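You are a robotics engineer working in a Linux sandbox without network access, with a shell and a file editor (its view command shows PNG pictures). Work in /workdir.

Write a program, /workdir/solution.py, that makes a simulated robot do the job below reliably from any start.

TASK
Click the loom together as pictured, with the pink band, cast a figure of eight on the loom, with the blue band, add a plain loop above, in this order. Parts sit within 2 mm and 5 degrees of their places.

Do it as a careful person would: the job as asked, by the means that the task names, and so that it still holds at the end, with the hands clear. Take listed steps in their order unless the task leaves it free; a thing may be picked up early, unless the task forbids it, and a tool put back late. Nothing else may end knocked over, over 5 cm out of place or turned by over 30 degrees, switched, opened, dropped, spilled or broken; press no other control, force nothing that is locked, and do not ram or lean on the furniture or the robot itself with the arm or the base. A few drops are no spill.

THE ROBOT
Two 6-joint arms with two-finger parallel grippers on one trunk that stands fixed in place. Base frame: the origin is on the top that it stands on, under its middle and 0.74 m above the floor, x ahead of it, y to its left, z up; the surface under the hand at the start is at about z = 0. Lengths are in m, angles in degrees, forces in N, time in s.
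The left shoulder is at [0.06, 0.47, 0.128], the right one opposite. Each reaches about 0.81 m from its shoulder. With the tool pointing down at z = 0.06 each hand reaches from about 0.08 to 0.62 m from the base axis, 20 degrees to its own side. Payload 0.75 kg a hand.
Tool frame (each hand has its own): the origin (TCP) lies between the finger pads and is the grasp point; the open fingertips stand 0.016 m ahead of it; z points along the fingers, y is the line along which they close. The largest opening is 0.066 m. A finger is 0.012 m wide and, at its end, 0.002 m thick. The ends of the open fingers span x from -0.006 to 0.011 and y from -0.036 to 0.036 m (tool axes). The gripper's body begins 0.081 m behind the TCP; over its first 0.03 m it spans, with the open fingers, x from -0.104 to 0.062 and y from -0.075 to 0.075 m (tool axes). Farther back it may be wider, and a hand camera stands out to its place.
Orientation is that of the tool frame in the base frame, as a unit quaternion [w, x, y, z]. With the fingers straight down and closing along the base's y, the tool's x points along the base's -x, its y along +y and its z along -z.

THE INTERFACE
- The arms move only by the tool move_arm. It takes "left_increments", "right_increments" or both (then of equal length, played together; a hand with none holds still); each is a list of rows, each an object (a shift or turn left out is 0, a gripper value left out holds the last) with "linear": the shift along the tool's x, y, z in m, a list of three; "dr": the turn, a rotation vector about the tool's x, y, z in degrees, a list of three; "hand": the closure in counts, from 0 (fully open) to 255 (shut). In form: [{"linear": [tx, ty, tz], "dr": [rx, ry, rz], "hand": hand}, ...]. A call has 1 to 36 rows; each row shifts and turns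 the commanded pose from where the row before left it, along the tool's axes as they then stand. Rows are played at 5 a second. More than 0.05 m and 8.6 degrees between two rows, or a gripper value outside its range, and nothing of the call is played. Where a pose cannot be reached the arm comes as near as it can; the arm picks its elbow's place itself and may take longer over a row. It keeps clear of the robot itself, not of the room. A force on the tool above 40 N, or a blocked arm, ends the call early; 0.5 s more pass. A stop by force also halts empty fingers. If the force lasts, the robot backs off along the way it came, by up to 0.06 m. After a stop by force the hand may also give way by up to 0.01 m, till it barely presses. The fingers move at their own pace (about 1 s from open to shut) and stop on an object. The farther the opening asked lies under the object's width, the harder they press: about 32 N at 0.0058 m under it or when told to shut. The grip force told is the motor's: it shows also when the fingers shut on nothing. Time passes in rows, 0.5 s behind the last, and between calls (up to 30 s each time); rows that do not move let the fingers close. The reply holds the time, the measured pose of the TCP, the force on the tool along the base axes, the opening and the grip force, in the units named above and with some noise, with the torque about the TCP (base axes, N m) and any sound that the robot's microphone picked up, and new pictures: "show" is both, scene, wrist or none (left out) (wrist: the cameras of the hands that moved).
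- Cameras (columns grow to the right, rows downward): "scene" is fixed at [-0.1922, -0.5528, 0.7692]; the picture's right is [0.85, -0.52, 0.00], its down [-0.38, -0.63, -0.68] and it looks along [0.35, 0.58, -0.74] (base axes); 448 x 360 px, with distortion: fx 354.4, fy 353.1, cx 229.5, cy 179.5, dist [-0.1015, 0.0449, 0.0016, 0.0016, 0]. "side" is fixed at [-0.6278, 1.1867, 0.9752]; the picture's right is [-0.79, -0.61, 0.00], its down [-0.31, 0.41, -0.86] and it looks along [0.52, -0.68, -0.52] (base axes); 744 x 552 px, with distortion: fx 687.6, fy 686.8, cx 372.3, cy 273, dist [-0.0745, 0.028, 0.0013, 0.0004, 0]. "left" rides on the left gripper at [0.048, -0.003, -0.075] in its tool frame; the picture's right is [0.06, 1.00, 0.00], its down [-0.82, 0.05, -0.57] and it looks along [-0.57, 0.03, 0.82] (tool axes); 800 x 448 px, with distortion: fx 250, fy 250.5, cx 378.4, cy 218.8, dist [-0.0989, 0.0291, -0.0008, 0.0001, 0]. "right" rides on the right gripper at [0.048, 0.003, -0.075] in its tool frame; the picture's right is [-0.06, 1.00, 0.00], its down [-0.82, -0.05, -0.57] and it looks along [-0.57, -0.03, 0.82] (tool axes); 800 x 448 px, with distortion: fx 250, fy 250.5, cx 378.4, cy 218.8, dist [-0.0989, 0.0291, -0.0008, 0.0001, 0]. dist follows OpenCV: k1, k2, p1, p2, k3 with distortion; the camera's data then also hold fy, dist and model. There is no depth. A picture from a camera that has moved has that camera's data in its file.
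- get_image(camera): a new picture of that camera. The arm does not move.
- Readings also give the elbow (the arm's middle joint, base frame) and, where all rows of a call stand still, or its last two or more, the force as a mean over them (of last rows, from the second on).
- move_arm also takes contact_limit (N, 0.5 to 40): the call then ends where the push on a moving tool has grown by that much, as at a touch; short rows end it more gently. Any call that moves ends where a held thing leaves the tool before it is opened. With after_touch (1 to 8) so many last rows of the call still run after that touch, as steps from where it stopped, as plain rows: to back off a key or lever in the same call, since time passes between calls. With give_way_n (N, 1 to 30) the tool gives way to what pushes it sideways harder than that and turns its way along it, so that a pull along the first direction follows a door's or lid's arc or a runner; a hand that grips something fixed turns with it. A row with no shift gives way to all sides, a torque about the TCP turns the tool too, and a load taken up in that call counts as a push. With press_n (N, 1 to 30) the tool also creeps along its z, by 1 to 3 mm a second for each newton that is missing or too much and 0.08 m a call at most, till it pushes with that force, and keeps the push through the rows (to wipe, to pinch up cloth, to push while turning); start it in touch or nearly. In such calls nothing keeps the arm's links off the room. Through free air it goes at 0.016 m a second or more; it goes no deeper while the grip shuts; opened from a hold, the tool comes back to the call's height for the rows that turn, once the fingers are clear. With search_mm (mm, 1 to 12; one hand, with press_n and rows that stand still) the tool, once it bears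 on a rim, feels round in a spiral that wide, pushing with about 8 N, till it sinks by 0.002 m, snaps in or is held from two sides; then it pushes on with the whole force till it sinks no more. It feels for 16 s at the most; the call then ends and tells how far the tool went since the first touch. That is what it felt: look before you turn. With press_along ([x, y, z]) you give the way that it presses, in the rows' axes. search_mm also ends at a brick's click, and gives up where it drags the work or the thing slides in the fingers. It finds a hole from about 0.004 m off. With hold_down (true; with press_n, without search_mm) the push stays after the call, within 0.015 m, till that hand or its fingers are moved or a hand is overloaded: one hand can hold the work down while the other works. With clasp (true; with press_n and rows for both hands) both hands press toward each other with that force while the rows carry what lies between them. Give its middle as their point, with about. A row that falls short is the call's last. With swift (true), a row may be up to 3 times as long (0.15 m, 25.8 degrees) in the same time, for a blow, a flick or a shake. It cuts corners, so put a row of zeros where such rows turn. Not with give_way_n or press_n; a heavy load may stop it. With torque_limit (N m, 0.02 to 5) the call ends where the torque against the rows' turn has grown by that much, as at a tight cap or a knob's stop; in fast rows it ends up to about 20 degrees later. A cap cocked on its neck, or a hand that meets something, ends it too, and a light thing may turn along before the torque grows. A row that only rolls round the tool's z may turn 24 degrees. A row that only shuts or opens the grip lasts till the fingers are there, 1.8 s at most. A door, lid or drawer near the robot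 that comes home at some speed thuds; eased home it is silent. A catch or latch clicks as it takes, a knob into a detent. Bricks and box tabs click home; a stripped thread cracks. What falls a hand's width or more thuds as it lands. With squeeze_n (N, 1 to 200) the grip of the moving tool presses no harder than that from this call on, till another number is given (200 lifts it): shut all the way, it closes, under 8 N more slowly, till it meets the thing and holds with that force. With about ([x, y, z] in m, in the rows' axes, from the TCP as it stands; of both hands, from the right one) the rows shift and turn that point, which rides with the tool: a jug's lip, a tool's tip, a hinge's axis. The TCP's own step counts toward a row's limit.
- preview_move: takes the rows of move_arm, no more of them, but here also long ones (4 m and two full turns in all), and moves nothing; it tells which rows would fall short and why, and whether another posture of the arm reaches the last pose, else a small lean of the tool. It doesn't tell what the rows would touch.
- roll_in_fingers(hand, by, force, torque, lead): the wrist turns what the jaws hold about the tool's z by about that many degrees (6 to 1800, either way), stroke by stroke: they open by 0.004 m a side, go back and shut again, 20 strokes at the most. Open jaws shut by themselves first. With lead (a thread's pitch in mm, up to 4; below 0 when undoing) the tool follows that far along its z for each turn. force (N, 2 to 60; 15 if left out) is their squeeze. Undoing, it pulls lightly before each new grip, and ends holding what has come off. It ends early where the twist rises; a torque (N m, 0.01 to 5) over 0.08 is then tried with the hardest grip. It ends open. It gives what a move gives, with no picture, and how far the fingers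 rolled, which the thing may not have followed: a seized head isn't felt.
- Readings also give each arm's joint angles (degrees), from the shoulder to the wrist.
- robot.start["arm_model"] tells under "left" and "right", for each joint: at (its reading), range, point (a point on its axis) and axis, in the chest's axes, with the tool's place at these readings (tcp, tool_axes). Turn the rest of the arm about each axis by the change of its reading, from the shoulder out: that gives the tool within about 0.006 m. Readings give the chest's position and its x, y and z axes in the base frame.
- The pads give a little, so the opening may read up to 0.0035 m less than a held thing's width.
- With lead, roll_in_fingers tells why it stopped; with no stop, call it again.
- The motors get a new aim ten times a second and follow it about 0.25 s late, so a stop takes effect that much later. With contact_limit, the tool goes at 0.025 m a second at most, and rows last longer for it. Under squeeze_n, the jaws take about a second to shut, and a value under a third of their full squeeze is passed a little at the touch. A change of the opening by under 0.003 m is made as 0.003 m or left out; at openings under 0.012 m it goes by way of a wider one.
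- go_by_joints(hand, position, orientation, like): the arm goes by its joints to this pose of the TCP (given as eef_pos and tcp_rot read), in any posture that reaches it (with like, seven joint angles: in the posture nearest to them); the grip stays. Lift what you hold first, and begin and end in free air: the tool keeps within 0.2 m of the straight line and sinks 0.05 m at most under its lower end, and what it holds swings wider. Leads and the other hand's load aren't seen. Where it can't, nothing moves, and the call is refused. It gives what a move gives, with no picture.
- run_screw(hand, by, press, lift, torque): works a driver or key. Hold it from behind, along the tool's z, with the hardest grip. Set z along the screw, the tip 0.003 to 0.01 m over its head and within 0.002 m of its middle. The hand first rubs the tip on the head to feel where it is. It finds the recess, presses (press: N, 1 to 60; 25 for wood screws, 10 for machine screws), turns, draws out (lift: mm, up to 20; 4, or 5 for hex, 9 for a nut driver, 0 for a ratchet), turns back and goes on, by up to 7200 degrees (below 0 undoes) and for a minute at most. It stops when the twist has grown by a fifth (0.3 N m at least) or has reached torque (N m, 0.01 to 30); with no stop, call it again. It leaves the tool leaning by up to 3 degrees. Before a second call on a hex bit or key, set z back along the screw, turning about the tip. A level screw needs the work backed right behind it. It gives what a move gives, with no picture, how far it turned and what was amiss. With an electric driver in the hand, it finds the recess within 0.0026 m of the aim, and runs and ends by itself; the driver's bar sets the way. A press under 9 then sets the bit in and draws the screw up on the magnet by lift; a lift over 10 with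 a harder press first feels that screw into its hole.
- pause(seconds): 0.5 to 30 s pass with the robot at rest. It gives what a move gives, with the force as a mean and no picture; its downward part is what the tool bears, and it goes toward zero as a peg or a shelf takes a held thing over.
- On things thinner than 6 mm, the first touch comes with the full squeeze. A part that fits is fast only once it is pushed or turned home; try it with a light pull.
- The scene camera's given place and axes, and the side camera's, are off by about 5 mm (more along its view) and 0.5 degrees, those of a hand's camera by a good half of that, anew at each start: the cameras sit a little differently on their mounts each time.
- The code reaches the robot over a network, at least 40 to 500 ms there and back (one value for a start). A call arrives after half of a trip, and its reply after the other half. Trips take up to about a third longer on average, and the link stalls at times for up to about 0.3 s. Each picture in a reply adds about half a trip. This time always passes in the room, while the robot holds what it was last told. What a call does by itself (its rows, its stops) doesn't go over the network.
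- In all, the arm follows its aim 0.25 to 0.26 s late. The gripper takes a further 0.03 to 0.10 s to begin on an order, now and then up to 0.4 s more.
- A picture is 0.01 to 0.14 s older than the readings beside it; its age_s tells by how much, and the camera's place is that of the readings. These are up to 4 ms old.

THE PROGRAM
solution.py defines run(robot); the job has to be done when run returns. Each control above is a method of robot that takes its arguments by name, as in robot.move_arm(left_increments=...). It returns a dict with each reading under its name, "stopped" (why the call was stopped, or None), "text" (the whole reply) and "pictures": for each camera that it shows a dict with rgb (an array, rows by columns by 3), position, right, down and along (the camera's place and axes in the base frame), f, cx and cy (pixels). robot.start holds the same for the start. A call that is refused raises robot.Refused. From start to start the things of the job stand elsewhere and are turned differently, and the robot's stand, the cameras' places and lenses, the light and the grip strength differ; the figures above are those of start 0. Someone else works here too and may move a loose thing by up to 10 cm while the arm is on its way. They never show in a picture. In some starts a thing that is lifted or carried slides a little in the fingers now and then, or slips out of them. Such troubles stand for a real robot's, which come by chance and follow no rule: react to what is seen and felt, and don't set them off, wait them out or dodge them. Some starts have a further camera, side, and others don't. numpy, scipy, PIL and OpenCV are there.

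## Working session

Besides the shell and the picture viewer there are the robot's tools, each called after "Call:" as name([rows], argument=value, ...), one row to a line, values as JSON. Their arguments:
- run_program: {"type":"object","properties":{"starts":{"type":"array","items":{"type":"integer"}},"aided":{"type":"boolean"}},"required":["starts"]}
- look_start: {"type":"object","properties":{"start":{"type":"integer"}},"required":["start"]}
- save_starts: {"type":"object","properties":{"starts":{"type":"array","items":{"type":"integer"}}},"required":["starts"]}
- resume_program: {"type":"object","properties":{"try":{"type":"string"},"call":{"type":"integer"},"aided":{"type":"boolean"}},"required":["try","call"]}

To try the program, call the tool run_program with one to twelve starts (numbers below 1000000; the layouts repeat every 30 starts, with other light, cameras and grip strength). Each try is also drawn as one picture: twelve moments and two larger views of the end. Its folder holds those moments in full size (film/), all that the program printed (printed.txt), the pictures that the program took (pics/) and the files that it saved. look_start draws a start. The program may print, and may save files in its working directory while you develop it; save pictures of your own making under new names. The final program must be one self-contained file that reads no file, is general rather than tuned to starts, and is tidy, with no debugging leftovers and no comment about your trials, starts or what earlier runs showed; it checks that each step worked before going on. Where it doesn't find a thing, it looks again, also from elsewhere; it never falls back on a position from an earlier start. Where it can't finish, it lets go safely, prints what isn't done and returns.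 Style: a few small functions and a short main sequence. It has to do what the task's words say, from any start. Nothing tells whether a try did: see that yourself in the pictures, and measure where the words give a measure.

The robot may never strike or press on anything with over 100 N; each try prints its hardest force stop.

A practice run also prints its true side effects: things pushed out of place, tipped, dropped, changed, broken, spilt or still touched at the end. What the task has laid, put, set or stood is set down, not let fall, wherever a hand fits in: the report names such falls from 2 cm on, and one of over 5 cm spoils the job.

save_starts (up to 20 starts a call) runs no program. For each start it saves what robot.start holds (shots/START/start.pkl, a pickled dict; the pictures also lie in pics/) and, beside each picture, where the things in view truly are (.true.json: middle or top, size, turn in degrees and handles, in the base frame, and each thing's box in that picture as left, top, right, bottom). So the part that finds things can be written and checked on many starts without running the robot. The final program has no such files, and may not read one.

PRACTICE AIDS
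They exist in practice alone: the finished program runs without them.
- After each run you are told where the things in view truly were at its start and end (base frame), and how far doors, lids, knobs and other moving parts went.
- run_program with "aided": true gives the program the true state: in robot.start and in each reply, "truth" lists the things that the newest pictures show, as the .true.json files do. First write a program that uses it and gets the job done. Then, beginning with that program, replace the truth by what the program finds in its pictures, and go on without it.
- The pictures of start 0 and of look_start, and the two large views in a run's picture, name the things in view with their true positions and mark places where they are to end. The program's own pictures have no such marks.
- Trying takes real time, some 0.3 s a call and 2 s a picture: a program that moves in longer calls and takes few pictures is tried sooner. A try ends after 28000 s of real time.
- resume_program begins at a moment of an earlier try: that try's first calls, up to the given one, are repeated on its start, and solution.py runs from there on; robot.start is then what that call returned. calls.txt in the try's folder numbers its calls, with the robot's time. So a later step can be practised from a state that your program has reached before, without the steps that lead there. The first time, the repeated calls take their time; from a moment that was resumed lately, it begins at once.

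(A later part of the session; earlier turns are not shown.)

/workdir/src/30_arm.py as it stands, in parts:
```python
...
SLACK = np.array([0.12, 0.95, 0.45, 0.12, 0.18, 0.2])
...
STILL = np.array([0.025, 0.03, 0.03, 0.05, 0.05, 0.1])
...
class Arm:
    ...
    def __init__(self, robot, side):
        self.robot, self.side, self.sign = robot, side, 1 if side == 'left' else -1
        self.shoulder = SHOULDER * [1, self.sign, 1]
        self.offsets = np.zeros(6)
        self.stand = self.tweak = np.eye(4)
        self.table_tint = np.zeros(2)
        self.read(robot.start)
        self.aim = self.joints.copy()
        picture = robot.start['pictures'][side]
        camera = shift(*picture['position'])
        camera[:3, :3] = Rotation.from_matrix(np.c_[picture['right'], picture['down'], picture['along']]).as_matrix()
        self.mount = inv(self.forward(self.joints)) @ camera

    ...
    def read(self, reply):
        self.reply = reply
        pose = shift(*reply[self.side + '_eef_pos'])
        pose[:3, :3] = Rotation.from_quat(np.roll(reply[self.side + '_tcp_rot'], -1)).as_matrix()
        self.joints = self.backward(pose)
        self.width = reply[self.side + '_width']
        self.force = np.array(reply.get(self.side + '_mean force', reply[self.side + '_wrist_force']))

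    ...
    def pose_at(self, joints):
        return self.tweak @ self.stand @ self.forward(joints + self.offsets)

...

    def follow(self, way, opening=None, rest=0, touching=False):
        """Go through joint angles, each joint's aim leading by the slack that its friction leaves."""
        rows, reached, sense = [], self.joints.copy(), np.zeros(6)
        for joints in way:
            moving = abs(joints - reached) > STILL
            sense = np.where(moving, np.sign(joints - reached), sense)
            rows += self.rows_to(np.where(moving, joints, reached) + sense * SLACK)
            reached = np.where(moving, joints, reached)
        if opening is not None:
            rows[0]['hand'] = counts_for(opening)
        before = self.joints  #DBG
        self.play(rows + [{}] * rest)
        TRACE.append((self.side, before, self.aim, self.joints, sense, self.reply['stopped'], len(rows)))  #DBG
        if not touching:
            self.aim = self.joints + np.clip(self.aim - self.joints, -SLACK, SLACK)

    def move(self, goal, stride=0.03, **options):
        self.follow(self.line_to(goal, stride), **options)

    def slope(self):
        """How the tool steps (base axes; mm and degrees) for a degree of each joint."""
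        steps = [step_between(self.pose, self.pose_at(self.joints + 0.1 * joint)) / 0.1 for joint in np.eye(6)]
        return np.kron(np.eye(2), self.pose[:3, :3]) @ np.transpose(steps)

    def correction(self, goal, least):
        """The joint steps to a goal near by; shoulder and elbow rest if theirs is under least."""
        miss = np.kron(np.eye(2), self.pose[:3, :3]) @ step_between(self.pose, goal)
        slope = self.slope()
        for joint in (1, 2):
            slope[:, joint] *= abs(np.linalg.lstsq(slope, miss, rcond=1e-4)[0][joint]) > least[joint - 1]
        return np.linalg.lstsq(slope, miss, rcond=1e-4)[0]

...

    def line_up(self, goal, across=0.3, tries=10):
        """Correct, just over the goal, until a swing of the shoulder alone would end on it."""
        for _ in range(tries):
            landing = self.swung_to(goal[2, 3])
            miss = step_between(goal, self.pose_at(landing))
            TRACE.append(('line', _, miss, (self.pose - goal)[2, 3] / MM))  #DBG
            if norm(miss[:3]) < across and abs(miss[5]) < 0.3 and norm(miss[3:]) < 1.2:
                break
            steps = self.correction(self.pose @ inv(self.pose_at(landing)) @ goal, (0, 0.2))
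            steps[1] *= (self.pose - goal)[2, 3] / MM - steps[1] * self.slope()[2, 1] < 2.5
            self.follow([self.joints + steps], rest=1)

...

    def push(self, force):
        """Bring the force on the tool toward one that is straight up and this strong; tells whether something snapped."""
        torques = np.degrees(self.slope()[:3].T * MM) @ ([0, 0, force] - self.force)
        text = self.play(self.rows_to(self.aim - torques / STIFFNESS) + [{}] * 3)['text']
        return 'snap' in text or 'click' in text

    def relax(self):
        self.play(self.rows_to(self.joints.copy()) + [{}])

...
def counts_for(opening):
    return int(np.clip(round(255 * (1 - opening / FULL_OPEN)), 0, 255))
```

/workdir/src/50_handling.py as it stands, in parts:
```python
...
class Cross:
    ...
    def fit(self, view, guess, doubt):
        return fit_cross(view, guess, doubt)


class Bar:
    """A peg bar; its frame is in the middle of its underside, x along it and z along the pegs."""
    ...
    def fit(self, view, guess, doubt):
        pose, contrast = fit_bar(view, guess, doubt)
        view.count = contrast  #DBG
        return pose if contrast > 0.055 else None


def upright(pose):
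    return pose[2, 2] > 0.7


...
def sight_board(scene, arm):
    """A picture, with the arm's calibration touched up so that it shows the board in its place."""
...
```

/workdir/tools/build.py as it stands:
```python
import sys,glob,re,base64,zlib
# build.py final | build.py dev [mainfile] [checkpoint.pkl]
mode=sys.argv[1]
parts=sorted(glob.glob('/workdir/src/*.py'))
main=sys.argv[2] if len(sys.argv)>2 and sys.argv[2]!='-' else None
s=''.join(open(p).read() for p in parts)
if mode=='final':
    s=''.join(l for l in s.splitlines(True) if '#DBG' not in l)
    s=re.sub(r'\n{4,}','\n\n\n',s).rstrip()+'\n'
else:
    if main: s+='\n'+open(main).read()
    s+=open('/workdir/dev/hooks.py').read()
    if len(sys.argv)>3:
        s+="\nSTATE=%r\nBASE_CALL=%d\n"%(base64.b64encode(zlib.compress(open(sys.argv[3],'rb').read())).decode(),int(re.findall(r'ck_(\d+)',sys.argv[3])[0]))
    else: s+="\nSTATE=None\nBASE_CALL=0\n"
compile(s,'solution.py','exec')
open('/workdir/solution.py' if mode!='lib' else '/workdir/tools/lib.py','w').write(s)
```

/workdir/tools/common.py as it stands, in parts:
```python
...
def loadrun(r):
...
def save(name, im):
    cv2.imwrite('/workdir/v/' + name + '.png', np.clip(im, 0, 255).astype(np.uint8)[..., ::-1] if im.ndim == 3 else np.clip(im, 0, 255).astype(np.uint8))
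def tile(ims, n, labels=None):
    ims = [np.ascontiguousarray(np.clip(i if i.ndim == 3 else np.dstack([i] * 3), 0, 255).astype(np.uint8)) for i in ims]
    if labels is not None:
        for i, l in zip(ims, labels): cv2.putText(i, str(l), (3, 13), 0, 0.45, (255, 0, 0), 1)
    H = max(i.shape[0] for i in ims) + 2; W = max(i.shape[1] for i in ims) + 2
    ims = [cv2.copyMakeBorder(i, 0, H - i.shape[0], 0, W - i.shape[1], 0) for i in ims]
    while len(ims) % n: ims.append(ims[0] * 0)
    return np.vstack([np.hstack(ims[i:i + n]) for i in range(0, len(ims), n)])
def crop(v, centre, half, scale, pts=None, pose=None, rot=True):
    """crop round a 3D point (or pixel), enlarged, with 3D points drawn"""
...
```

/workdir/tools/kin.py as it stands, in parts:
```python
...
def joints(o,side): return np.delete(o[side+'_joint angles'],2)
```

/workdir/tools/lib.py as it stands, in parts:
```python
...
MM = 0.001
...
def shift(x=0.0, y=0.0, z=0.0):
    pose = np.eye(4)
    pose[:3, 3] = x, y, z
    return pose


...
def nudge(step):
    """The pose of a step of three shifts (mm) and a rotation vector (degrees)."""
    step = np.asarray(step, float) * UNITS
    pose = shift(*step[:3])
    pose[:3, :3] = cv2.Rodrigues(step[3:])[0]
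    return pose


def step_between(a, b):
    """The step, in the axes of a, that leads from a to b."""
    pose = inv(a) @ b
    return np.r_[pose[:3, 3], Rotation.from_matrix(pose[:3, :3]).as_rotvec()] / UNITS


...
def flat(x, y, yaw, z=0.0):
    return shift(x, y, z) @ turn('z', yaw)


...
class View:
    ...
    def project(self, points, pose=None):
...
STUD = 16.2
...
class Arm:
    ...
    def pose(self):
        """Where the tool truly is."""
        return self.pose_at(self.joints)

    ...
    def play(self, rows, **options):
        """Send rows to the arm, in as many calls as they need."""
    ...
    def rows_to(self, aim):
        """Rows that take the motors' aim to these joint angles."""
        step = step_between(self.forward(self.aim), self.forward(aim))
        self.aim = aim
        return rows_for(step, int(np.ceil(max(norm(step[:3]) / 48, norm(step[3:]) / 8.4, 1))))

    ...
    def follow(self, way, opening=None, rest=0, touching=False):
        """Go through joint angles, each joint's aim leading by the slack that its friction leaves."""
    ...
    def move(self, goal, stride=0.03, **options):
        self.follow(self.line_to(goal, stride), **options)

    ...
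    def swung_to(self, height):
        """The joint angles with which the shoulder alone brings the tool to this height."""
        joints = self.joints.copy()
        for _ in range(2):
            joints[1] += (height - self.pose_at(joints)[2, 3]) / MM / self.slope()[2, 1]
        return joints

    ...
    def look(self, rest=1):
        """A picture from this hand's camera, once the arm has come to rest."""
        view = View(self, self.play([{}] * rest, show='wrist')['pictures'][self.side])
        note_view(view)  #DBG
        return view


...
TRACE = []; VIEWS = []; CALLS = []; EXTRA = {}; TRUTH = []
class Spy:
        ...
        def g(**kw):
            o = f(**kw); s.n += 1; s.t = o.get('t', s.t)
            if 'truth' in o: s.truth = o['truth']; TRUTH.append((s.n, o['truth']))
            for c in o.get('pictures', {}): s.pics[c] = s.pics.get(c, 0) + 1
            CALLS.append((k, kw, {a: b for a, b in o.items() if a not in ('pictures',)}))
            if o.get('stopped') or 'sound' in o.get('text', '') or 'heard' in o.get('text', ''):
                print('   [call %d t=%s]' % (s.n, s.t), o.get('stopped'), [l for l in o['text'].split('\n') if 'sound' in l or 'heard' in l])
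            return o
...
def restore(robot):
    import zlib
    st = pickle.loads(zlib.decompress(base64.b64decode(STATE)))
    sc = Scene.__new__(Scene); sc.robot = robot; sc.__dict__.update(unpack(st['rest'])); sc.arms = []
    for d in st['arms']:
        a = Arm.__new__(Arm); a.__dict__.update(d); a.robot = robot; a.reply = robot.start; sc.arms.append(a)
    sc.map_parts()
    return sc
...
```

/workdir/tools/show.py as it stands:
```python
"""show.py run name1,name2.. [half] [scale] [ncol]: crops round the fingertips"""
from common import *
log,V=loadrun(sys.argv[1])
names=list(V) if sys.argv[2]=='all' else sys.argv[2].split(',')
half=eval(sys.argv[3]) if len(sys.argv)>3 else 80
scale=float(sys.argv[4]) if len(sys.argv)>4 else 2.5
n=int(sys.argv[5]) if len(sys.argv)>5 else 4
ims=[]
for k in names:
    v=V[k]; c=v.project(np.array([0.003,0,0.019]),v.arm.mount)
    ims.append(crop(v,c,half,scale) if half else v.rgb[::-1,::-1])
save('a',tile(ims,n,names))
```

Call:
resume_program(try="021_start0", call=224, aided=true)

```text
start 0: the program ran to its end; ended at 489 s after 69 calls; force stops 0; side effects: none; picture: runs/022_start0/film.png
truly, at the start (base frame, m): cross piece middle [0.259, -0.112, 0.005], turned -147.0 degrees; cross piece middle [0.063, -0.325, 0.005], turned 63.0 degrees; cross piece middle [0.353, -0.039, 0.005], turned -43.0 degrees; cross piece middle [0.254, -0.192, 0.005], turned 102.0 degrees; peg bar middle [0.09, 0.2, 0.004], turned 172.0 degrees; peg bar middle [0.325, 0.124, 0.004], turned -117.0 degrees; peg bar middle [0.196, 0.273, 0.004], turned -77.0 degrees; peg bar middle [0.254, 0.211, 0.004], turned 84.0 degrees; loom board middle [0.185, -0.03, 0.009], turned -90.0 degrees; cast-on chart middle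 [0.449, -0.25, 0.089], turned -90.0 degrees; leaflet middle [0.505, 0.191, 0.133], turned -93.0 degrees
truly, at the end (base frame, m): cross piece middle [0.185, 0.06, 0.019], turned 90.0 degrees; cross piece middle [0.185, -0.12, 0.019], turned -90.0 degrees; cross piece middle [0.185, -0.06, 0.019], turned -90.0 degrees; cross piece middle [0.185, 0.0, 0.019], turned -90.0 degrees; peg bar middle [0.2, 0.028, 0.03], turned -90.0 degrees; peg bar middle [0.325, 0.124, 0.004], turned -117.0 degrees; peg bar middle [0.196, 0.273, 0.004], turned -77.0 degrees; peg bar middle [0.254, 0.211, 0.004], turned 84.0 degrees; pink band middle [0.295, -0.004, 0.015]; loom board middle [0.185, -0.03, 0.009], turned -90.0 degrees; cast-on chart middle [0.449, -0.25, 0.089], turned -90.0 degrees; notebook middle [0.485, -0.59, 0.007], turned -82.0 degrees; leaflet middle [0.505, 0.191, 0.133], turned -93.0 degrees
[('p', array([ 86.4 , 190.61])), ('p', array([205.33, 276.  ])), ('p', array([332.34, 120.96])), ('p', array([240.56, 213.2 ]))]
peg bar 2 left [ 86.4  190.61] -> [112.   4.] -90.0 tilt 47.0
  located l1 0.27256496735980607 [-1.85  0.    1.77  0.    0.59  0.  ]
  down [-0.31 -1.54  0.05  0.33 -0.11  0.42] 0.19305459449102738 [-1.03  4.08  5.9 ]
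  gripped 0.0235 [-1.57 -2.43  0.15  0.6  -0.24  0.66] [ 1.11 -0.11 -0.81]
  put [-0.7  -0.6   1.07  0.16 -0.1  -0.36] [0.47 0.59 5.2 ]
  ck put down 257
peg bar 1 left [111.85   3.33] -> [199.85  32.25] -90.0 tilt 0.0
  located l6 0.12845532968515283 [ 0.12 -1.35 -0.    0.   -0.    0.66]
  down [-0.57  0.16 -0.63  0.08 -0.62 -0.47] 0.6338945912474983 [-0.46  1.52  0.61]
  gripped 0.0078 [-0.51  0.26 -0.67 -0.09 -0.63 -0.54] [0.13 1.09 4.31]
  tweak 125 [0.11 0.35 0.2 ]
  in hand l8 0.13252841777184365 [-0.4  -0.03  0.16  0.42  0.33  0.08]
  ck lined up 276
  landed [ 1.26 -0.41  5.56 -0.15 -0.28 -0.05] [-0.71  0.78  2.71]
  push 4 [ 1.26 -0.51  5.36 -0.15 -0.29 -0.05] [ 0.24 -0.03  7.43]
  push 7 [ 1.26 -0.51  5.36 -0.15 -0.29 -0.05] [-1.31  1.94  4.67]
  push 10 [ 1.26 -0.51  5.26 -0.15 -0.28 -0.22] [0.15 0.05 9.45]
  push 13 [ 1.26 -0.51  5.26 -0.15 -0.28 -0.22] [ 0.74 -0.96 14.03]
  push 16 [ 1.27 -0.55  5.23 -0.24 -0.36 -0.14] [ 0.6  -0.95 15.91]
  push 19 [ 1.27 -0.55  5.23 -0.24 -0.36 -0.14] [ 0.34 -1.97 18.8 ]
  push 22 [ 1.27 -0.55  5.13 -0.24 -0.36 -0.14] [-0.25  0.11 20.97]
  push 25 [ 1.27 -0.55  5.13 -0.24 -0.36 -0.14] [ 0.   -0.47 22.57]
  push 28 [ 1.31 -0.54  5.14 -0.16 -0.45 -0.14] [ 0.66 -1.86 28.7 ]
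  push 31 [ 1.31 -0.74  5.24 -0.15 -0.45 -0.06] [ 0.77 -1.79 29.12]
  push 34 [ 1.31 -0.74  5.24 -0.15 -0.45 -0.06] [-0.81  1.53 28.06]
  tweak 157 [-0.05 -0.5  -0.36]
  seated False l10 0.08986776260014362 [ 0.62 -0.42 -0.33 -0.05  0.13  0.21]
TROUBLE a peg bar did not snap in
cpu 3
```

```bash
cd /workdir && python3 tools/build.py lib; python3 tools/show.py 022_start0 l2,l3,l4,l5,l6,l7,l8,l9,l10 "(220,110)" 1.2 3
```

```text
(no output)
```

View /workdir/v/a.png

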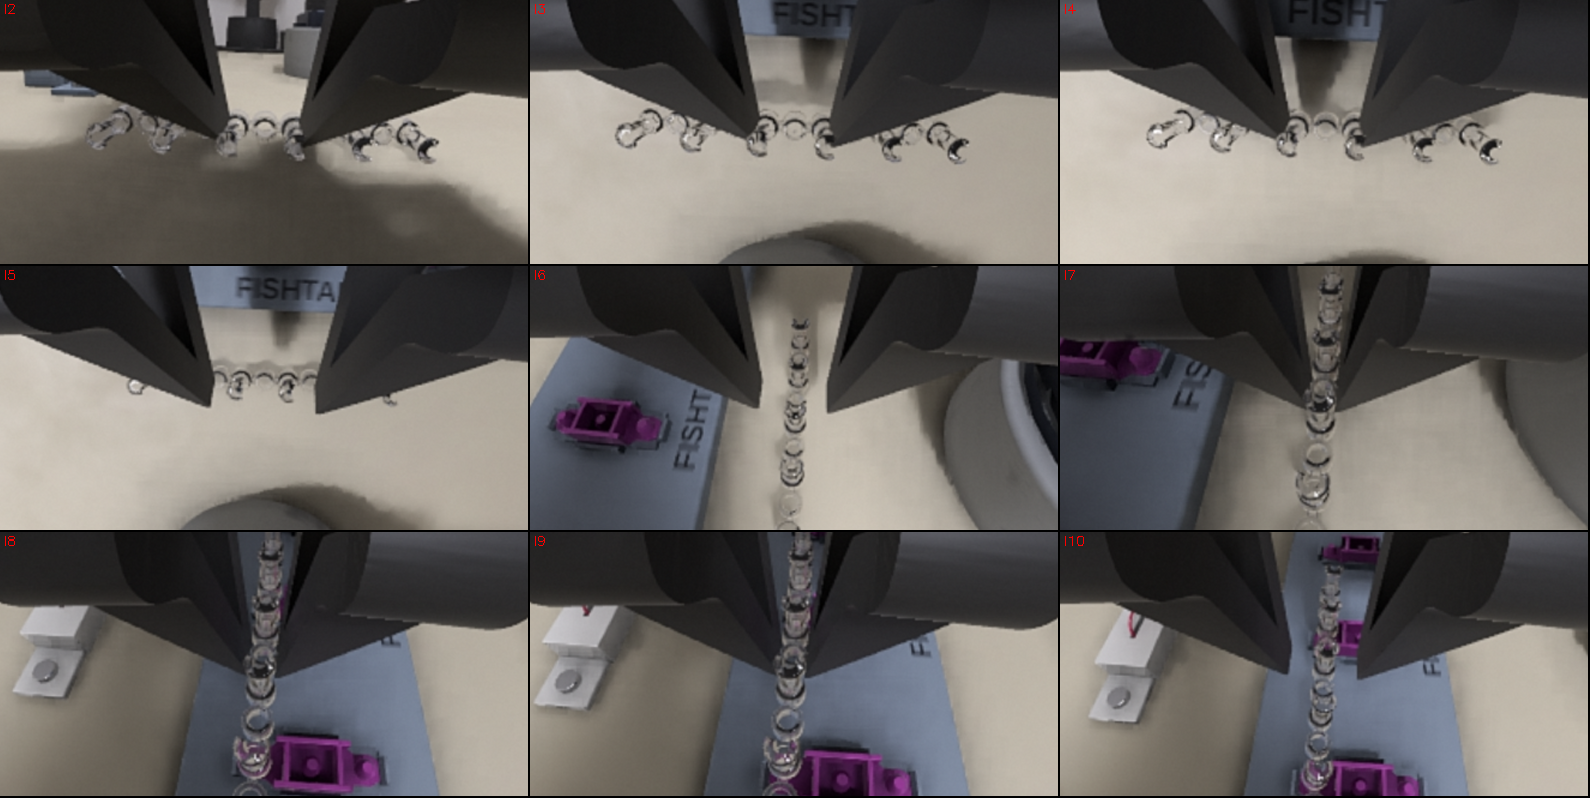

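```bash
cd /workdir && python3 - <<'E'
import sys; sys.path.insert(0,'tools')
from common import *
log,V=loadrun('022_start0')
seen=None
for n,t in log['truth']:
    for th in t:
        if th.get('name','').startswith('peg bar') and th['middle'][1]<0.1 or 'board' in th.get('name',''):
            print(n,{k:v for k,v in th.items() if k not in('box',)})
    print()
for t in log['trace'][-14:]: print(t)
E
cat start0/pics/000_scene.json | head -c 1500; ls start0/pics shots/0 shots/0/pics
```

```text
{"position": [-0.1922, -0.5528, 0.7692], "right": [0.8538, -0.5206, 0.0], "down": [-0.3827, -0.6277, -0.6779], "along": [0.3529, 0.5788, -0.7351], "f": 354.4, "cx": 229.5, "cy": 179.5, "fy": 353.1, "dist": [-0.1015, 0.0449, 0.0016, 0.0016, 0], "model": "radial", "age_s": 0.106}shots/0:
pics
start.pkl

shots/0/pics:
000_left.json
000_left.png
000_left.true.json
000_right.json
000_right.png
000_right.true.json
000_scene.json
000_scene.png
000_scene.true.json
000_side.json
000_side.png
000_side.true.json

start0/pics:
000_left.json
000_left.png
000_right.json
000_right.png
000_scene.json
000_scene.png
000_side.json
000_side.pngTraceback (most recent call last):
  File "<stdin>", line 7, in <module>
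KeyError: 'middle'
```

```bash
cd /workdir && python3 - <<'E'
import sys; sys.path.insert(0,'tools')
from common import *
log,V=loadrun('022_start0')
print(log['truth'][-1])
for t in log['trace'][-10:]: print(t)
E

```

```text
(69, [{'name': 'cross piece', 'centre': [0.185, 0.06, 0.019], 'size': [0.014, 0.043, 0.009], 'yaw': 90.0, 'tilt': 0, 'foot_top_z': [0.014, 0.023]}, {'name': 'cross piece', 'centre': [0.185, -0.12, 0.019], 'size': [0.014, 0.043, 0.009], 'yaw': -90.0, 'tilt': 0, 'foot_top_z': [0.014, 0.023]}, {'name': 'cross piece', 'centre': [0.185, -0.06, 0.019], 'size': [0.014, 0.043, 0.009], 'yaw': -90.0, 'tilt': 0, 'foot_top_z': [0.014, 0.023]}, {'name': 'cross piece', 'centre': [0.185, 0.0, 0.019], 'size': [0.014, 0.043, 0.009], 'yaw': -90.0, 'tilt': 0, 'foot_top_z': [0.014, 0.023]}, {'name': 'peg bar', 'centre': [0.2, 0.028, 0.03], 'size': [0.109, 0.009, 0.023], 'yaw': -90.0, 'tilt': 5, 'foot_top_z': [0.019, 0.042]}, {'name': 'peg bar', 'centre': [0.325, 0.124, 0.004], 'size': [0.109, 0.009, 0.023], 'yaw': -117.0, 'tilt': 92, 'foot_top_z': [-0.001, 0.009]}, {'name': 'peg bar', 'centre': [0.196, 0.273, 0.004], 'size': [0.109, 0.009, 0.023], 'yaw': -77.0, 'tilt': 92, 'foot_top_z': [-0.001, 0.009]}, {'name': 'peg bar', 'centre': [0.254, 0.211, 0.004], 'size': [0.109, 0.009, 0.023], 'yaw': 84.0, 'tilt': 92, 'foot_top_z': [-0.001, 0.009]}, {'name': 'pink band', 'centre': [0.295, -0.004, 0.015], 'corners': [[0.295, 0.004, 0.014], [0.295, -0.013, 0.016], [0.295, -0.013, 0.016], [0.295, 0.004, 0.014]], 'top_z': 0.023}, {'name': 'loom board', 'centre': [0.185, -0.03, 0.009], 'size': [0.324, 0.084, 0.017], 'yaw': -90.0, 'tilt': 0, 'foot_top_z': [0.0, 0.017]}, {'name': 'cast-on chart', 'centre': [0.449, -0.25, 0.089], 'size': [0.3, 0.133, 0.179], 'yaw': -90.0, 'tilt':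 0, 'foot_top_z': [0.0, 0.179]}, {'name': 'notebook', 'centre': [0.485, -0.59, 0.007], 'size': [0.155, 0.21, 0.013], 'yaw': -82.0, 'tilt': 0, 'foot_top_z': [0.0, 0.013]}, {'name': 'leaflet', 'centre': [0.505, 0.191, 0.133], 'size': [0.42, 0.193, 0.265], 'yaw': -93.0, 'tilt': 0, 'foot_top_z': [0.0, 0.265]}])
('left', array([82.43, 29.92, 86.98,  4.02, 61.86, -5.13]), array([82.43, 26.89, 84.86,  4.02, 65.79, -5.13]), array([82.39, 27.96, 85.6 ,  4.02, 64.96, -4.8 ]), array([ 0., -1., -1.,  0.,  1.,  0.]), None, 5)
('left', array([82.39, 27.96, 85.6 ,  4.02, 64.96, -4.8 ]), array([ 70.79,  23.92,  87.46,   4.21,  67.16, -17.59]), array([ 70.86,  24.94,  87.09,   4.71,  67.2 , -17.53]), array([-1., -1.,  1.,  1.,  1., -1.]), None, 5)
('left', array([ 70.86,  24.94,  87.09,   4.71,  67.2 , -17.53]), array([ 71.02,  27.2 ,  88.88,   4.02,  63.99, -17.22]), array([ 70.84,  25.71,  88.73,   4.07,  64.21, -17.4 ]), array([ 1.,  1.,  1., -1., -1.,  1.]), None, 5)
('line', 0, array([ 3.54,  0.04, -0.06, -0.25,  1.13, -0.18]), np.float64(7.9778996542418446))
('left', array([ 70.85,  25.71,  88.79,   4.07,  64.15, -17.4 ]), array([ 70.61,  25.71,  88.79,   4.83,  63.01, -18.17]), array([ 70.83,  25.75,  88.74,   4.49,  63.61, -17.69]), array([-1.,  0.,  0.,  1., -1., -1.]), None, 1)
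('line', 1, array([ 1.16, -0.4 , -0.02, -0.06,  0.48, -0.08]), np.float64(7.9781229376340645))
('left', array([ 70.83,  25.75,  88.74,   4.49,  63.61, -17.69]), array([ 70.61,  25.75,  88.74,   4.84,  63.08, -18.17]), array([ 70.75,  25.75,  88.74,   4.73,  63.27, -18.05]), array([-1.,  0.,  0.,  1., -1., -1.]), None, 1)
('line', 2, array([-0.03, -0.18,  0.  ,  0.04,  0.09,  0.09]), np.float64(8.023871415451431))
('left', array([ 70.75,  25.75,  88.74,   4.73,  63.27, -18.05]), array([ 70.75,  27.69,  88.74,   4.73,  63.27, -18.05]), array([ 70.72,  26.68,  88.73,   4.98,  63.03, -18.15]), array([0., 1., 0., 0., 0., 0.]), None, 1)
('left', array([ 70.69,  26.57,  88.9 ,   5.16,  62.76, -18.28]), array([ 70.69,  23.32,  86.06,   4.99,  67.64, -17.97]), array([ 70.65,  24.52,  86.98,   5.29,  66.75, -18.6 ]), array([ 0., -1., -1., -1.,  1.,  1.]), None, 5)
```

```bash
cd /workdir && python3 - <<'E'
import sys; sys.path.insert(0,'tools')
from common import *
log,V=loadrun('022_start0')
v=V['l1']; 
ims=[crop(V[k],V[k].project(np.array([0.003,0,0.019]),V[k].arm.mount)+[0,-60],(70,160),3) for k in ('l8','l9','l10')]
save('a',tile(ims,3))
E

```

```text
(no output)
```

View /workdir/v/a.png

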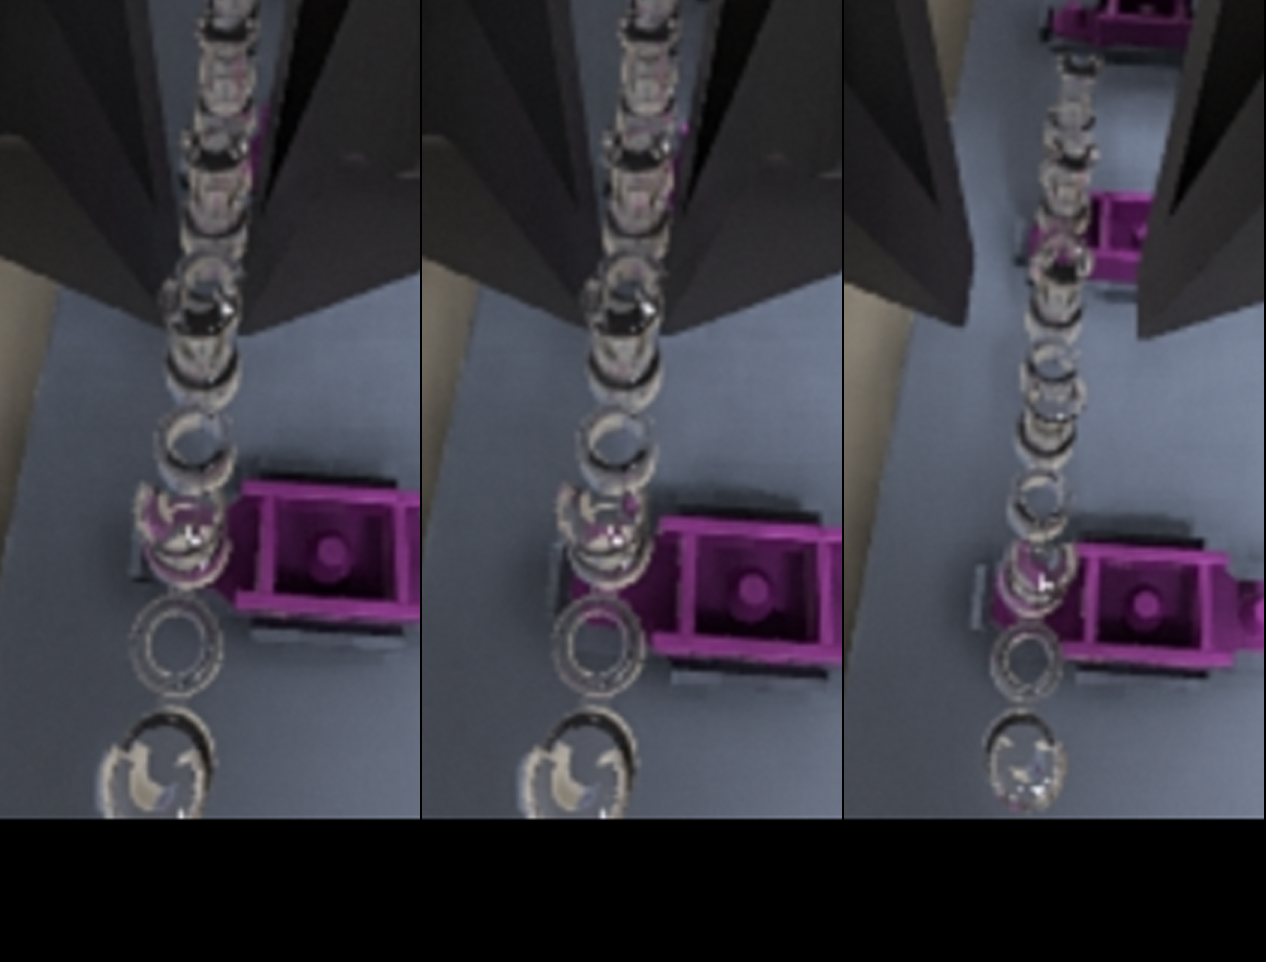

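```bash
cd /workdir && cat > dev/m10.py <<'E'

def run(robot):
    sc = restore(robot); arm = sc.arms[0]
    part = [p for p in sc.loose if upright(p.pose)][0]
    seat = sc.board @ flat(STUD * MM, 0.06, -90, 0.0136)
    held = inv(Bar.home_grips[0].pose)
    held = min((inv(g.pose) for g in Bar.home_grips), key=lambda h: abs(step_between(seat, arm.pose @ h)[5]))
    for _ in range(2):
        v = arm.look(); pose = part.fit(v, arm.pose @ held, [2, 0.7, 0.6, 0.5, 1, 1.5]); print(v.count, step_between(arm.pose @ held, pose))
        held = inv(arm.pose) @ pose
    def rep(n): print(n, step_between(seat, arm.pose @ held), arm.force, arm.joints, arm.aim - arm.joints)
    rep('start')
    arm.play([{}] * 10); rep('wait')
    for k in range(9):
        z = (arm.pose @ held)[2, 3] - 0.0136
        arm.follow([arm.swung_to(arm.pose[2, 3] - 1.0 * MM)], rest=3, touching=True); rep('down')
        if arm.force[2] > 5: break
    arm.look()
E
python3 tools/build.py dev dev/m10.py runs/022_start0/ck_276.pkl
```

```text
(no output)
```

Call:
resume_program(try="022_start0", call=276, aided=true)

```text
start 0: the program ran to its end; ended at 485 s after 13 calls; force stops 0; side effects: peg bar is still touched; picture: runs/023_start0/film.png
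truly, at the start (base frame, m): cross piece middle [0.259, -0.112, 0.005], turned -147.0 degrees; cross piece middle [0.063, -0.325, 0.005], turned 63.0 degrees; cross piece middle [0.353, -0.039, 0.005], turned -43.0 degrees; cross piece middle [0.254, -0.192, 0.005], turned 102.0 degrees; peg bar middle [0.09, 0.2, 0.004], turned 172.0 degrees; peg bar middle [0.325, 0.124, 0.004], turned -117.0 degrees; peg bar middle [0.196, 0.273, 0.004], turned -77.0 degrees; peg bar middle [0.254, 0.211, 0.004], turned 84.0 degrees; loom board middle [0.185, -0.03, 0.009], turned -90.0 degrees; cast-on chart middle [0.449, -0.25, 0.089], turned -90.0 degrees; leaflet middle [0.505, 0.191, 0.133], turned -93.0 degrees
truly, at the end (base frame, m): cross piece middle [0.185, 0.06, 0.019], turned 90.0 degrees; cross piece middle [0.185, -0.12, 0.019], turned -90.0 degrees; cross piece middle [0.185, -0.06, 0.019], turned -90.0 degrees; cross piece middle [0.185, 0.0, 0.019], turned -90.0 degrees; peg bar middle [0.203, 0.025, 0.032], turned -90.0 degrees; peg bar middle [0.325, 0.124, 0.004], turned -117.0 degrees; peg bar middle [0.196, 0.273, 0.004], turned -77.0 degrees; peg bar middle [0.254, 0.211, 0.004], turned 84.0 degrees; loom board middle [0.185, -0.03, 0.009], turned -90.0 degrees; cast-on chart middle [0.449, -0.25, 0.089], turned -90.0 degrees; notebook middle [0.485, -0.59, 0.007], turned -82.0 degrees; leaflet middle [0.505, 0.191, 0.133], turned -93.0 degrees
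0.11691481322641761 [-0.02 -0.06  0.01  0.12 -0.3   0.29]
0.11912315587173383 [-0.   -0.01 -0.22  0.14 -0.14 -0.02]
start [ 2.55  0.39 12.81 -0.15 -2.23  0.32] [-0.22  0.71 -0.2 ] [ 70.58  25.83  88.7    5.09  63.36 -18.69] [ 0.05 -0.08  0.04 -0.25 -0.27  0.52]
wait [ 2.89  0.6  13.02 -0.07 -2.32  0.39] [-0.24  0.56 -0.23] [ 70.6   25.81  88.69   5.02  63.29 -18.58] [ 0.04 -0.06  0.05 -0.19 -0.2   0.4 ]
down [ 3.06  0.73 11.88 -0.24 -2.31  0.31] [-0.18  0.25  1.24] [ 70.51  25.98  88.65   5.21  63.23 -18.83] [ 0.08  0.91  0.04 -0.18  0.06  0.25]
down [ 3.11  0.59  9.87 -0.33 -2.23  0.3 ] [-0.5   0.62  1.2 ] [ 70.51  26.21  88.68   5.27  63.07 -18.88] [ 0.01  0.84 -0.03 -0.07  0.16  0.05]
down [ 3.67  0.6   7.43 -0.5  -2.22  0.29] [-0.67  1.86  1.77] [ 70.45  26.55  88.63   5.46  62.85 -19.04] [ 0.05  0.74  0.05 -0.19  0.22  0.16]
down [ 3.73  0.74  6.7  -0.67 -2.21  0.28] [-1.69  4.63  3.87] [ 70.37  26.66  88.58   5.64  62.84 -19.21] [ 0.09  0.95  0.05 -0.18  0.01  0.17]
down [ 3.93  0.84  6.7  -0.67 -2.21  0.29] [-2.08  4.96  3.82] [ 70.36  26.7   88.52   5.64  62.86 -19.21] [ 0.    1.03  0.07  0.   -0.03  0.  ]
down [ 4.03  0.84  6.7  -0.67 -2.21  0.29] [-1.74  4.31  3.42] [ 70.37  26.72  88.49   5.64  62.87 -19.2 ] [-0.    1.06  0.03  0.   -0.01 -0.01]
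down [ 4.23  0.93  6.7  -0.66 -2.21  0.29] [-1.86  3.77  3.85] [ 70.36  26.76  88.43   5.63  62.9  -19.2 ] [ 0.    1.03  0.07  0.   -0.03  0.  ]
down [ 4.33  0.93  6.5  -0.67 -2.21  0.29] [-1.64  3.74  4.23] [ 70.37  26.79  88.41   5.64  62.88 -19.2 ] [-0.    1.04  0.01 -0.    0.02 -0.  ]
down [ 4.43  0.93  6.49 -0.66 -2.21  0.29] [-1.26  3.78  6.01] [ 70.37  26.81  88.38   5.63  62.89 -19.19] [-0.    1.06  0.03  0.   -0.01 -0.01]
cpu 0
```

```bash
cd /workdir && cat > dev/m10.py <<'E'

def run(robot):
    sc = restore(robot); arm = sc.arms[0]
    arm.move(shift(z=0.04) @ arm.pose, rest=10)
    a0 = arm.aim.copy(); j0 = arm.joints.copy()
    def rep(n): print(n, 't %.1f' % arm.reply['t'], arm.aim - a0, arm.joints - j0)
    for step in (0.5, 0.5, -0.25, -0.25, -0.5, -0.5, 1.5, -0.3):
        arm.play(arm.rows_to(arm.aim + step * np.array([0.5, 0, 1, 1, 1, 1]))); rep('step')
        for k in range(2): arm.play([{}]); rep('    ')
        arm.play([{}] * 15); rep('    ')
    for step in (1, 1, 1, -1, -1, -1):
        arm.play(arm.rows_to(arm.aim + step * np.array([0, 1, 0, 0, 0, 0]))); rep('J2  ')
        arm.play([{}] * 10); rep('    ')
E
python3 tools/build.py dev dev/m10.py runs/022_start0/ck_276.pkl
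```

```text
(no output)
```

Call:
resume_program(try="022_start0", call=276, aided=true)

```text
start 0: the program ran to its end; ended at 538 s after 45 calls; force stops 0; side effects: peg bar is still touched; picture: runs/024_start0/film.png
truly, at the start (base frame, m): cross piece middle [0.259, -0.112, 0.005], turned -147.0 degrees; cross piece middle [0.063, -0.325, 0.005], turned 63.0 degrees; cross piece middle [0.353, -0.039, 0.005], turned -43.0 degrees; cross piece middle [0.254, -0.192, 0.005], turned 102.0 degrees; peg bar middle [0.09, 0.2, 0.004], turned 172.0 degrees; peg bar middle [0.325, 0.124, 0.004], turned -117.0 degrees; peg bar middle [0.196, 0.273, 0.004], turned -77.0 degrees; peg bar middle [0.254, 0.211, 0.004], turned 84.0 degrees; loom board middle [0.185, -0.03, 0.009], turned -90.0 degrees; cast-on chart middle [0.449, -0.25, 0.089], turned -90.0 degrees; leaflet middle [0.505, 0.191, 0.133], turned -93.0 degrees
truly, at the end (base frame, m): cross piece middle [0.185, 0.06, 0.019], turned 90.0 degrees; cross piece middle [0.185, -0.12, 0.019], turned -90.0 degrees; cross piece middle [0.185, -0.06, 0.019], turned -90.0 degrees; cross piece middle [0.185, 0.0, 0.019], turned -90.0 degrees; peg bar middle [0.197, 0.03, 0.074], turned -89.0 degrees; peg bar middle [0.325, 0.124, 0.004], turned -117.0 degrees; peg bar middle [0.196, 0.273, 0.004], turned -77.0 degrees; peg bar middle [0.254, 0.211, 0.004], turned 84.0 degrees; loom board middle [0.185, -0.03, 0.009], turned -90.0 degrees; cast-on chart middle [0.449, -0.25, 0.089], turned -90.0 degrees; notebook middle [0.485, -0.59, 0.007], turned -82.0 degrees; leaflet middle [0.505, 0.191, 0.133], turned -93.0 degrees
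.4   0.84  0.74]
     t 490.2 [0.25 0.   0.5  0.5  0.5  0.5 ] [ 0.25 -0.43  0.31  0.35  0.8   0.74]
     t 491.0 [0.25 0.   0.5  0.5  0.5  0.5 ] [ 0.22 -0.51  0.41  0.4   0.64  0.6 ]
     t 494.6 [0.25 0.   0.5  0.5  0.5  0.5 ] [ 0.29 -0.56  0.32  0.35  0.66  0.78]
step t 495.3 [0. 0. 0. 0. 0. 0.] [ 0.13 -0.51 -0.13 -0.13  0.68  0.15]
     t 496.1 [0. 0. 0. 0. 0. 0.] [ 0.13 -0.56 -0.1  -0.24  0.49  0.18]
     t 496.9 [0. 0. 0. 0. 0. 0.] [ 0.16 -0.65 -0.03 -0.29  0.4   0.23]
     t 500.4 [0. 0. 0. 0. 0. 0.] [ 0.16 -0.68 -0.19 -0.4   0.38  0.26]
step t 501.2 [-0.25  0.   -0.5  -0.5  -0.5  -0.5 ] [-0.16 -0.68 -0.62 -0.63 -0.18 -0.48]
     t 502.0 [-0.25  0.   -0.5  -0.5  -0.5  -0.5 ] [-0.23 -0.72 -0.58 -0.57 -0.32 -0.49]
     t 502.8 [-0.25  0.   -0.5  -0.5  -0.5  -0.5 ] [-0.24 -0.7  -0.63 -0.57 -0.29 -0.5 ]
     t 506.3 [-0.25  0.   -0.5  -0.5  -0.5  -0.5 ] [-0.24 -0.79 -0.66 -0.62 -0.28 -0.47]
step t 507.1 [0.5 0.  1.  1.  1.  1. ] [ 0.25 -0.8   0.34  0.45  0.82  0.72]
     t 507.9 [0.5 0.  1.  1.  1.  1. ] [ 0.26 -0.79  0.39  0.5   0.87  0.71]
     t 508.6 [0.5 0.  1.  1.  1.  1. ] [ 0.26 -0.8   0.45  0.51  0.82  0.72]
     t 512.2 [0.5 0.  1.  1.  1.  1. ] [ 0.28 -0.84  0.55  0.56  0.87  0.72]
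step t 513.0 [0.35 0.   0.7  0.7  0.7  0.7 ] [ 0.3  -0.93  0.63  0.45  0.92  0.77]
     t 513.7 [0.35 0.   0.7  0.7  0.7  0.7 ] [ 0.3  -0.91  0.54  0.45  0.99  0.78]
     t 514.5 [0.35 0.   0.7  0.7  0.7  0.7 ] [ 0.3  -0.9   0.49  0.44  1.03  0.79]
     t 518.1 [0.35 0.   0.7  0.7  0.7  0.7 ] [ 0.32 -0.95  0.42  0.39  1.04  0.83]
J2   t 518.8 [0.35 1.   0.7  0.7  0.7  0.7 ] [ 0.32 -0.95  0.42  0.39  1.04  0.83]
     t 521.4 [0.35 1.   0.7  0.7  0.7  0.7 ] [ 0.32 -0.93  0.39  0.39  1.06  0.83]
J2   t 522.2 [0.35 2.   0.7  0.7  0.7  0.7 ] [ 0.31 -0.24  0.3   0.45  1.07  0.78]
     t 524.7 [0.35 2.   0.7  0.7  0.7  0.7 ] [ 0.34 -0.13  0.23  0.4   1.19  0.83]
J2   t 525.5 [0.35 3.   0.7  0.7  0.7  0.7 ] [0.34 0.89 0.22 0.47 1.05 0.83]
     t 528.1 [0.35 3.   0.7  0.7  0.7  0.7 ] [0.31 0.9  0.36 0.47 0.9  0.78]
J2   t 528.9 [0.35 2.   0.7  0.7  0.7  0.7 ] [0.31 0.9  0.36 0.47 0.9  0.78]
     t 531.4 [0.35 2.   0.7  0.7  0.7  0.7 ] [0.31 0.89 0.34 0.47 0.93 0.78]
J2   t 532.2 [0.35 1.   0.7  0.7  0.7  0.7 ] [0.3  0.88 0.31 0.47 0.97 0.78]
     t 534.7 [0.35 1.   0.7  0.7  0.7  0.7 ] [0.27 0.85 0.29 0.47 1.02 0.75]
J2   t 535.5 [0.35 0.   0.7  0.7  0.7  0.7 ] [0.32 0.22 0.23 0.4  1.1  0.78]
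     t 538.1 [0.35 0.   0.7  0.7  0.7  0.7 ] [0.3  0.06 0.23 0.46 1.11 0.75]
cpu 0
```

```bash
cd /workdir && head -8 runs/024_start0/printed.txt
```

```text
step t 471.7 [0.25 0.   0.5  0.5  0.5  0.5 ] [ 0.02  0.07 -0.13  0.31  0.67  0.19]
     t 472.5 [0.25 0.   0.5  0.5  0.5  0.5 ] [ 0.03  0.03 -0.1   0.31  0.68  0.21]
     t 473.2 [0.25 0.   0.5  0.5  0.5  0.5 ] [ 0.04 -0.   -0.07  0.31  0.68  0.22]
     t 476.8 [0.25 0.   0.5  0.5  0.5  0.5 ] [ 0.04 -0.21  0.06  0.36  0.6   0.19]
step t 477.7 [0.5 0.  1.  1.  1.  1. ] [ 0.31 -0.21  0.39  0.62  0.73  1.02]
     t 478.4 [0.5 0.  1.  1.  1.  1. ] [ 0.34 -0.2   0.36  0.67  0.86  1.04]
     t 479.2 [0.5 0.  1.  1.  1.  1. ] [ 0.25 -0.21  0.39  0.84  0.91  0.89]
     t 482.8 [0.5 0.  1.  1.  1.  1. ] [ 0.31 -0.3   0.46  0.72  0.96  0.99]
```

```bash
cd /workdir && python3 - <<'E'
s=open('src/30_arm.py').read()
old=s[s.index("    def follow(self"):s.index("    def move(self")]
new='''    def follow(self, way, opening=None, rest=0, touching=False):
        """Go through joint angles, each joint's aim leading by the slack that its friction leaves."""
        rows, reached, sense = [], self.joints.copy(), np.zeros(6)
        idle = np.where(self.driven, self.joints, self.aim)
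        for joints in way:
            moving = abs(joints - reached) > STILL
            sense = np.where(moving, np.sign(joints - reached), sense)
            reached = np.where(moving, joints, reached)
            rows += self.rows_to(np.where(sense == 0, idle, reached + sense * SLACK))
        if opening is not None:
            rows[0]['hand'] = counts_for(opening)
        self.driven = sense != 0
        before = self.joints  #DBG
        self.play(rows + [{}] * rest)
        TRACE.append((self.side, before, self.aim, self.joints, sense, self.reply['stopped'], len(rows)))  #DBG
        if not touching:
            self.aim = self.joints + np.clip(self.aim - self.joints, -SLACK, SLACK)

'''
s=s.replace(old,new)
s=s.replace("        self.aim = self.joints.copy()\n        picture","        self.aim, self.driven = self.joints.copy(), np.zeros(6, bool)\n        picture")
old=s[s.index("    def line_up(self"):s.index("    def push(self")]
new='''    def land(self, goal, across, depth=0.0):
        """Come down onto a goal from just over it, or on by some depth, until a light touch.

        The shoulder lowers the tool only while the other joints keep it within so many mm of its line.
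        """
        for _ in range(24):
            height = (self.pose - goal)[2, 3]
            if height < 0.6 * MM - depth or self.force[2] > 4:
                break
            landing = self.pose_at(self.swung_to(goal[2, 3] + min(height, 0)))
            miss = step_between(shift(z=min(height, 0)) @ goal, landing)
            steps = self.correction(self.pose @ inv(landing) @ shift(z=min(height, 0)) @ goal, (0, 0.2))
            TRACE.append(('land', _, miss, height / MM, self.force))  #DBG
            if norm(miss[:3]) < across + height / MM / 4 and abs(miss[5]) < across and norm(miss[3:]) < 1.2 or height < 0:
                steps[:] = self.swung_to(self.pose[2, 3] - min(height + depth, max(height / 2, 2 * MM))) - self.joints
            elif height / MM - steps[1] * self.slope()[2, 1] > 1.5:
                steps[1] = 0
            self.follow([self.joints + steps], rest=1, touching=height < 2.5 * MM)

'''
s=s.replace(old,new+old)
open('src/30_arm.py','w').write(s)
E
cat > dev/m10.py <<'E'

def run(robot):
    sc = restore(robot); arm = sc.arms[0]; arm.driven = np.ones(6, bool)
    part = [p for p in sc.loose if upright(p.pose)][0]
    seat = sc.board @ flat(STUD * MM, 0.06, -90, 0.0136)
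    held = min((inv(g.pose) for g in Bar.home_grips), key=lambda h: abs(step_between(seat, arm.pose @ h)[5]))
    held = held @ nudge([-0.8, 0, 0.7, 0, 1, 0])
    v = sight_board(sc, arm); pose = part.fit(v, arm.pose @ held, [2, 0.7, 0.6, 0.5, 1, 1.5]); print(v.count, step_between(arm.pose @ held, pose))
    held = inv(arm.pose) @ pose
    def rep(n): print(n, step_between(seat, arm.pose @ held), arm.force, (arm.aim - arm.joints)[1:3])
    for dx, dy in ((0, 0), (-0.8, 0), (0.8, 0), (0, 0.8), (0, -0.8), (0, 0)):
        tool = seat @ shift(dx * MM, dy * MM, 6.5 * MM) @ inv(held)
        n = len(TRACE)
        arm.land(tool, 0.4, 0.008); print(dx, dy, 'steps', sum(t[0] == 'land' for t in TRACE[n:])); rep('landed')
        for f in (7, 10): arm.push(f); rep('push')
        arm.relax(); arm.move(shift(z=0.005) @ tool, stride=0.004, rest=1)
E
python3 tools/build.py dev dev/m10.py runs/022_start0/ck_276.pkl
```

```text
(no output)
```

Call:
resume_program(try="022_start0", call=276, aided=true)

```text
start 0: the program ran to its end; ended at 549 s after 75 calls; force stops 0; side effects: peg bar is still touched; picture: runs/025_start0/film.png
truly, at the start (base frame, m): cross piece middle [0.259, -0.112, 0.005], turned -147.0 degrees; cross piece middle [0.063, -0.325, 0.005], turned 63.0 degrees; cross piece middle [0.353, -0.039, 0.005], turned -43.0 degrees; cross piece middle [0.254, -0.192, 0.005], turned 102.0 degrees; peg bar middle [0.09, 0.2, 0.004], turned 172.0 degrees; peg bar middle [0.325, 0.124, 0.004], turned -117.0 degrees; peg bar middle [0.196, 0.273, 0.004], turned -77.0 degrees; peg bar middle [0.254, 0.211, 0.004], turned 84.0 degrees; loom board middle [0.185, -0.03, 0.009], turned -90.0 degrees; cast-on chart middle [0.449, -0.25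, 0.089], turned -90.0 degrees; leaflet middle [0.505, 0.191, 0.133], turned -93.0 degrees
truly, at the end (base frame, m): cross piece middle [0.185, 0.06, 0.019], turned 90.0 degrees; cross piece middle [0.185, -0.12, 0.019], turned -90.0 degrees; cross piece middle [0.185, -0.06, 0.019], turned -90.0 degrees; cross piece middle [0.185, 0.0, 0.019], turned -90.0 degrees; peg bar middle [0.201, 0.029, 0.035], turned -90.0 degrees; peg bar middle [0.325, 0.124, 0.004], turned -117.0 degrees; peg bar middle [0.196, 0.273, 0.004], turned -77.0 degrees; peg bar middle [0.254, 0.211, 0.004], turned 84.0 degrees; loom board middle [0.185, -0.03, 0.009], turned -90.0 degrees; cast-on chart middle [0.449, -0.25, 0.089], turned -90.0 degrees; notebook middle [0.485, -0.59, 0.007], turned -82.0 degrees; leaflet middle [0.505, 0.191, 0.133], turned -93.0 degrees
  tweak 118 [ 0.23 -0.39 -0.3 ]
0.1180836134096318 [-0.28  0.12 -0.26  0.18  0.2  -0.2 ]
0 0 steps 5
landed [-0.62  0.18  4.2  -0.49 -0.07 -0.21] [-2.1  4.6  5.5] [ 1.14 -0.07]
push [-1.76  0.5   2.04 -0.57  0.34 -0.29] [-0.32  1.58  4.24] [1.05 0.3 ]
push [-1.76  0.5   1.74 -0.57  0.34 -0.3 ] [ 2.22 -5.03  8.39] [1.5  0.63]
-0.8 0 steps 24
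landed [-1.15 -0.38  4.79 -0.08 -0.02  0.12] [ 0.4 -0.5  2.6] [ 1.18 -0.12]
push [-1.39 -0.42  4.76 -0.24 -0.01 -0.04] [ 0.78 -0.33  2.78] [1.51 0.05]
push [-1.75  0.41  3.71 -0.15  0.23  0.2 ] [ 2.06 -2.38  6.65] [1.85 0.47]
0.8 0 steps 6
landed [ 0.94 -0.04  5.5   0.02  0.06  0.06] [-0.5  3.6  4.7] [1.03 0.1 ]
push [-1.7   0.52  2.49 -0.06  0.79  0.06] [ 0.34 -0.46  6.64] [0.94 0.31]
push [-1.71  0.52  2.19 -0.06  0.79  0.05] [ 0.57 -0.72  3.5 ] [1.17 0.41]
0 0.8 steps 9
landed [-1.15  0.92  1.72 -0.24  0.48 -0.2 ] [-1.3  0.5  5.9] [ 1.18 -0.03]
push [-1.25  0.82  1.62 -0.24  0.48 -0.2 ] [-0.62  1.98  4.03] [1.29 0.03]
push [-1.63  0.59  1.41 -0.4   0.65 -0.2 ] [0.2  0.84 8.62] [1.7 0.5]
0 -0.8 steps 5
landed [ 0.63 -0.5   9.98  0.18 -0.42 -0.17] [-1.   3.9  4.6] [ 0.95 -0.01]
push [ 0.58 -0.47  9.9   0.19 -0.26 -0.17] [-0.44  1.09  7.29] [1.09 0.48]
push [ 0.49 -0.51  9.87  0.1  -0.34 -0.17] [ 1.23 -3.21 12.92] [1.37 0.58]
0 0 steps 1
landed [-0.1  -1.16  9.37 -0.21  0.14  0.17] [-0.9  2.2  9. ] [0.95 0.02]
push [-0.1  -1.16  9.37 -0.21  0.14  0.17] [-1.4   4.    5.55] [0.83 0.06]
push [-0.1  -1.2   9.35 -0.29  0.07  0.17] [ 0.99 -1.03 10.75] [1.26 0.44]
cpu 1
```

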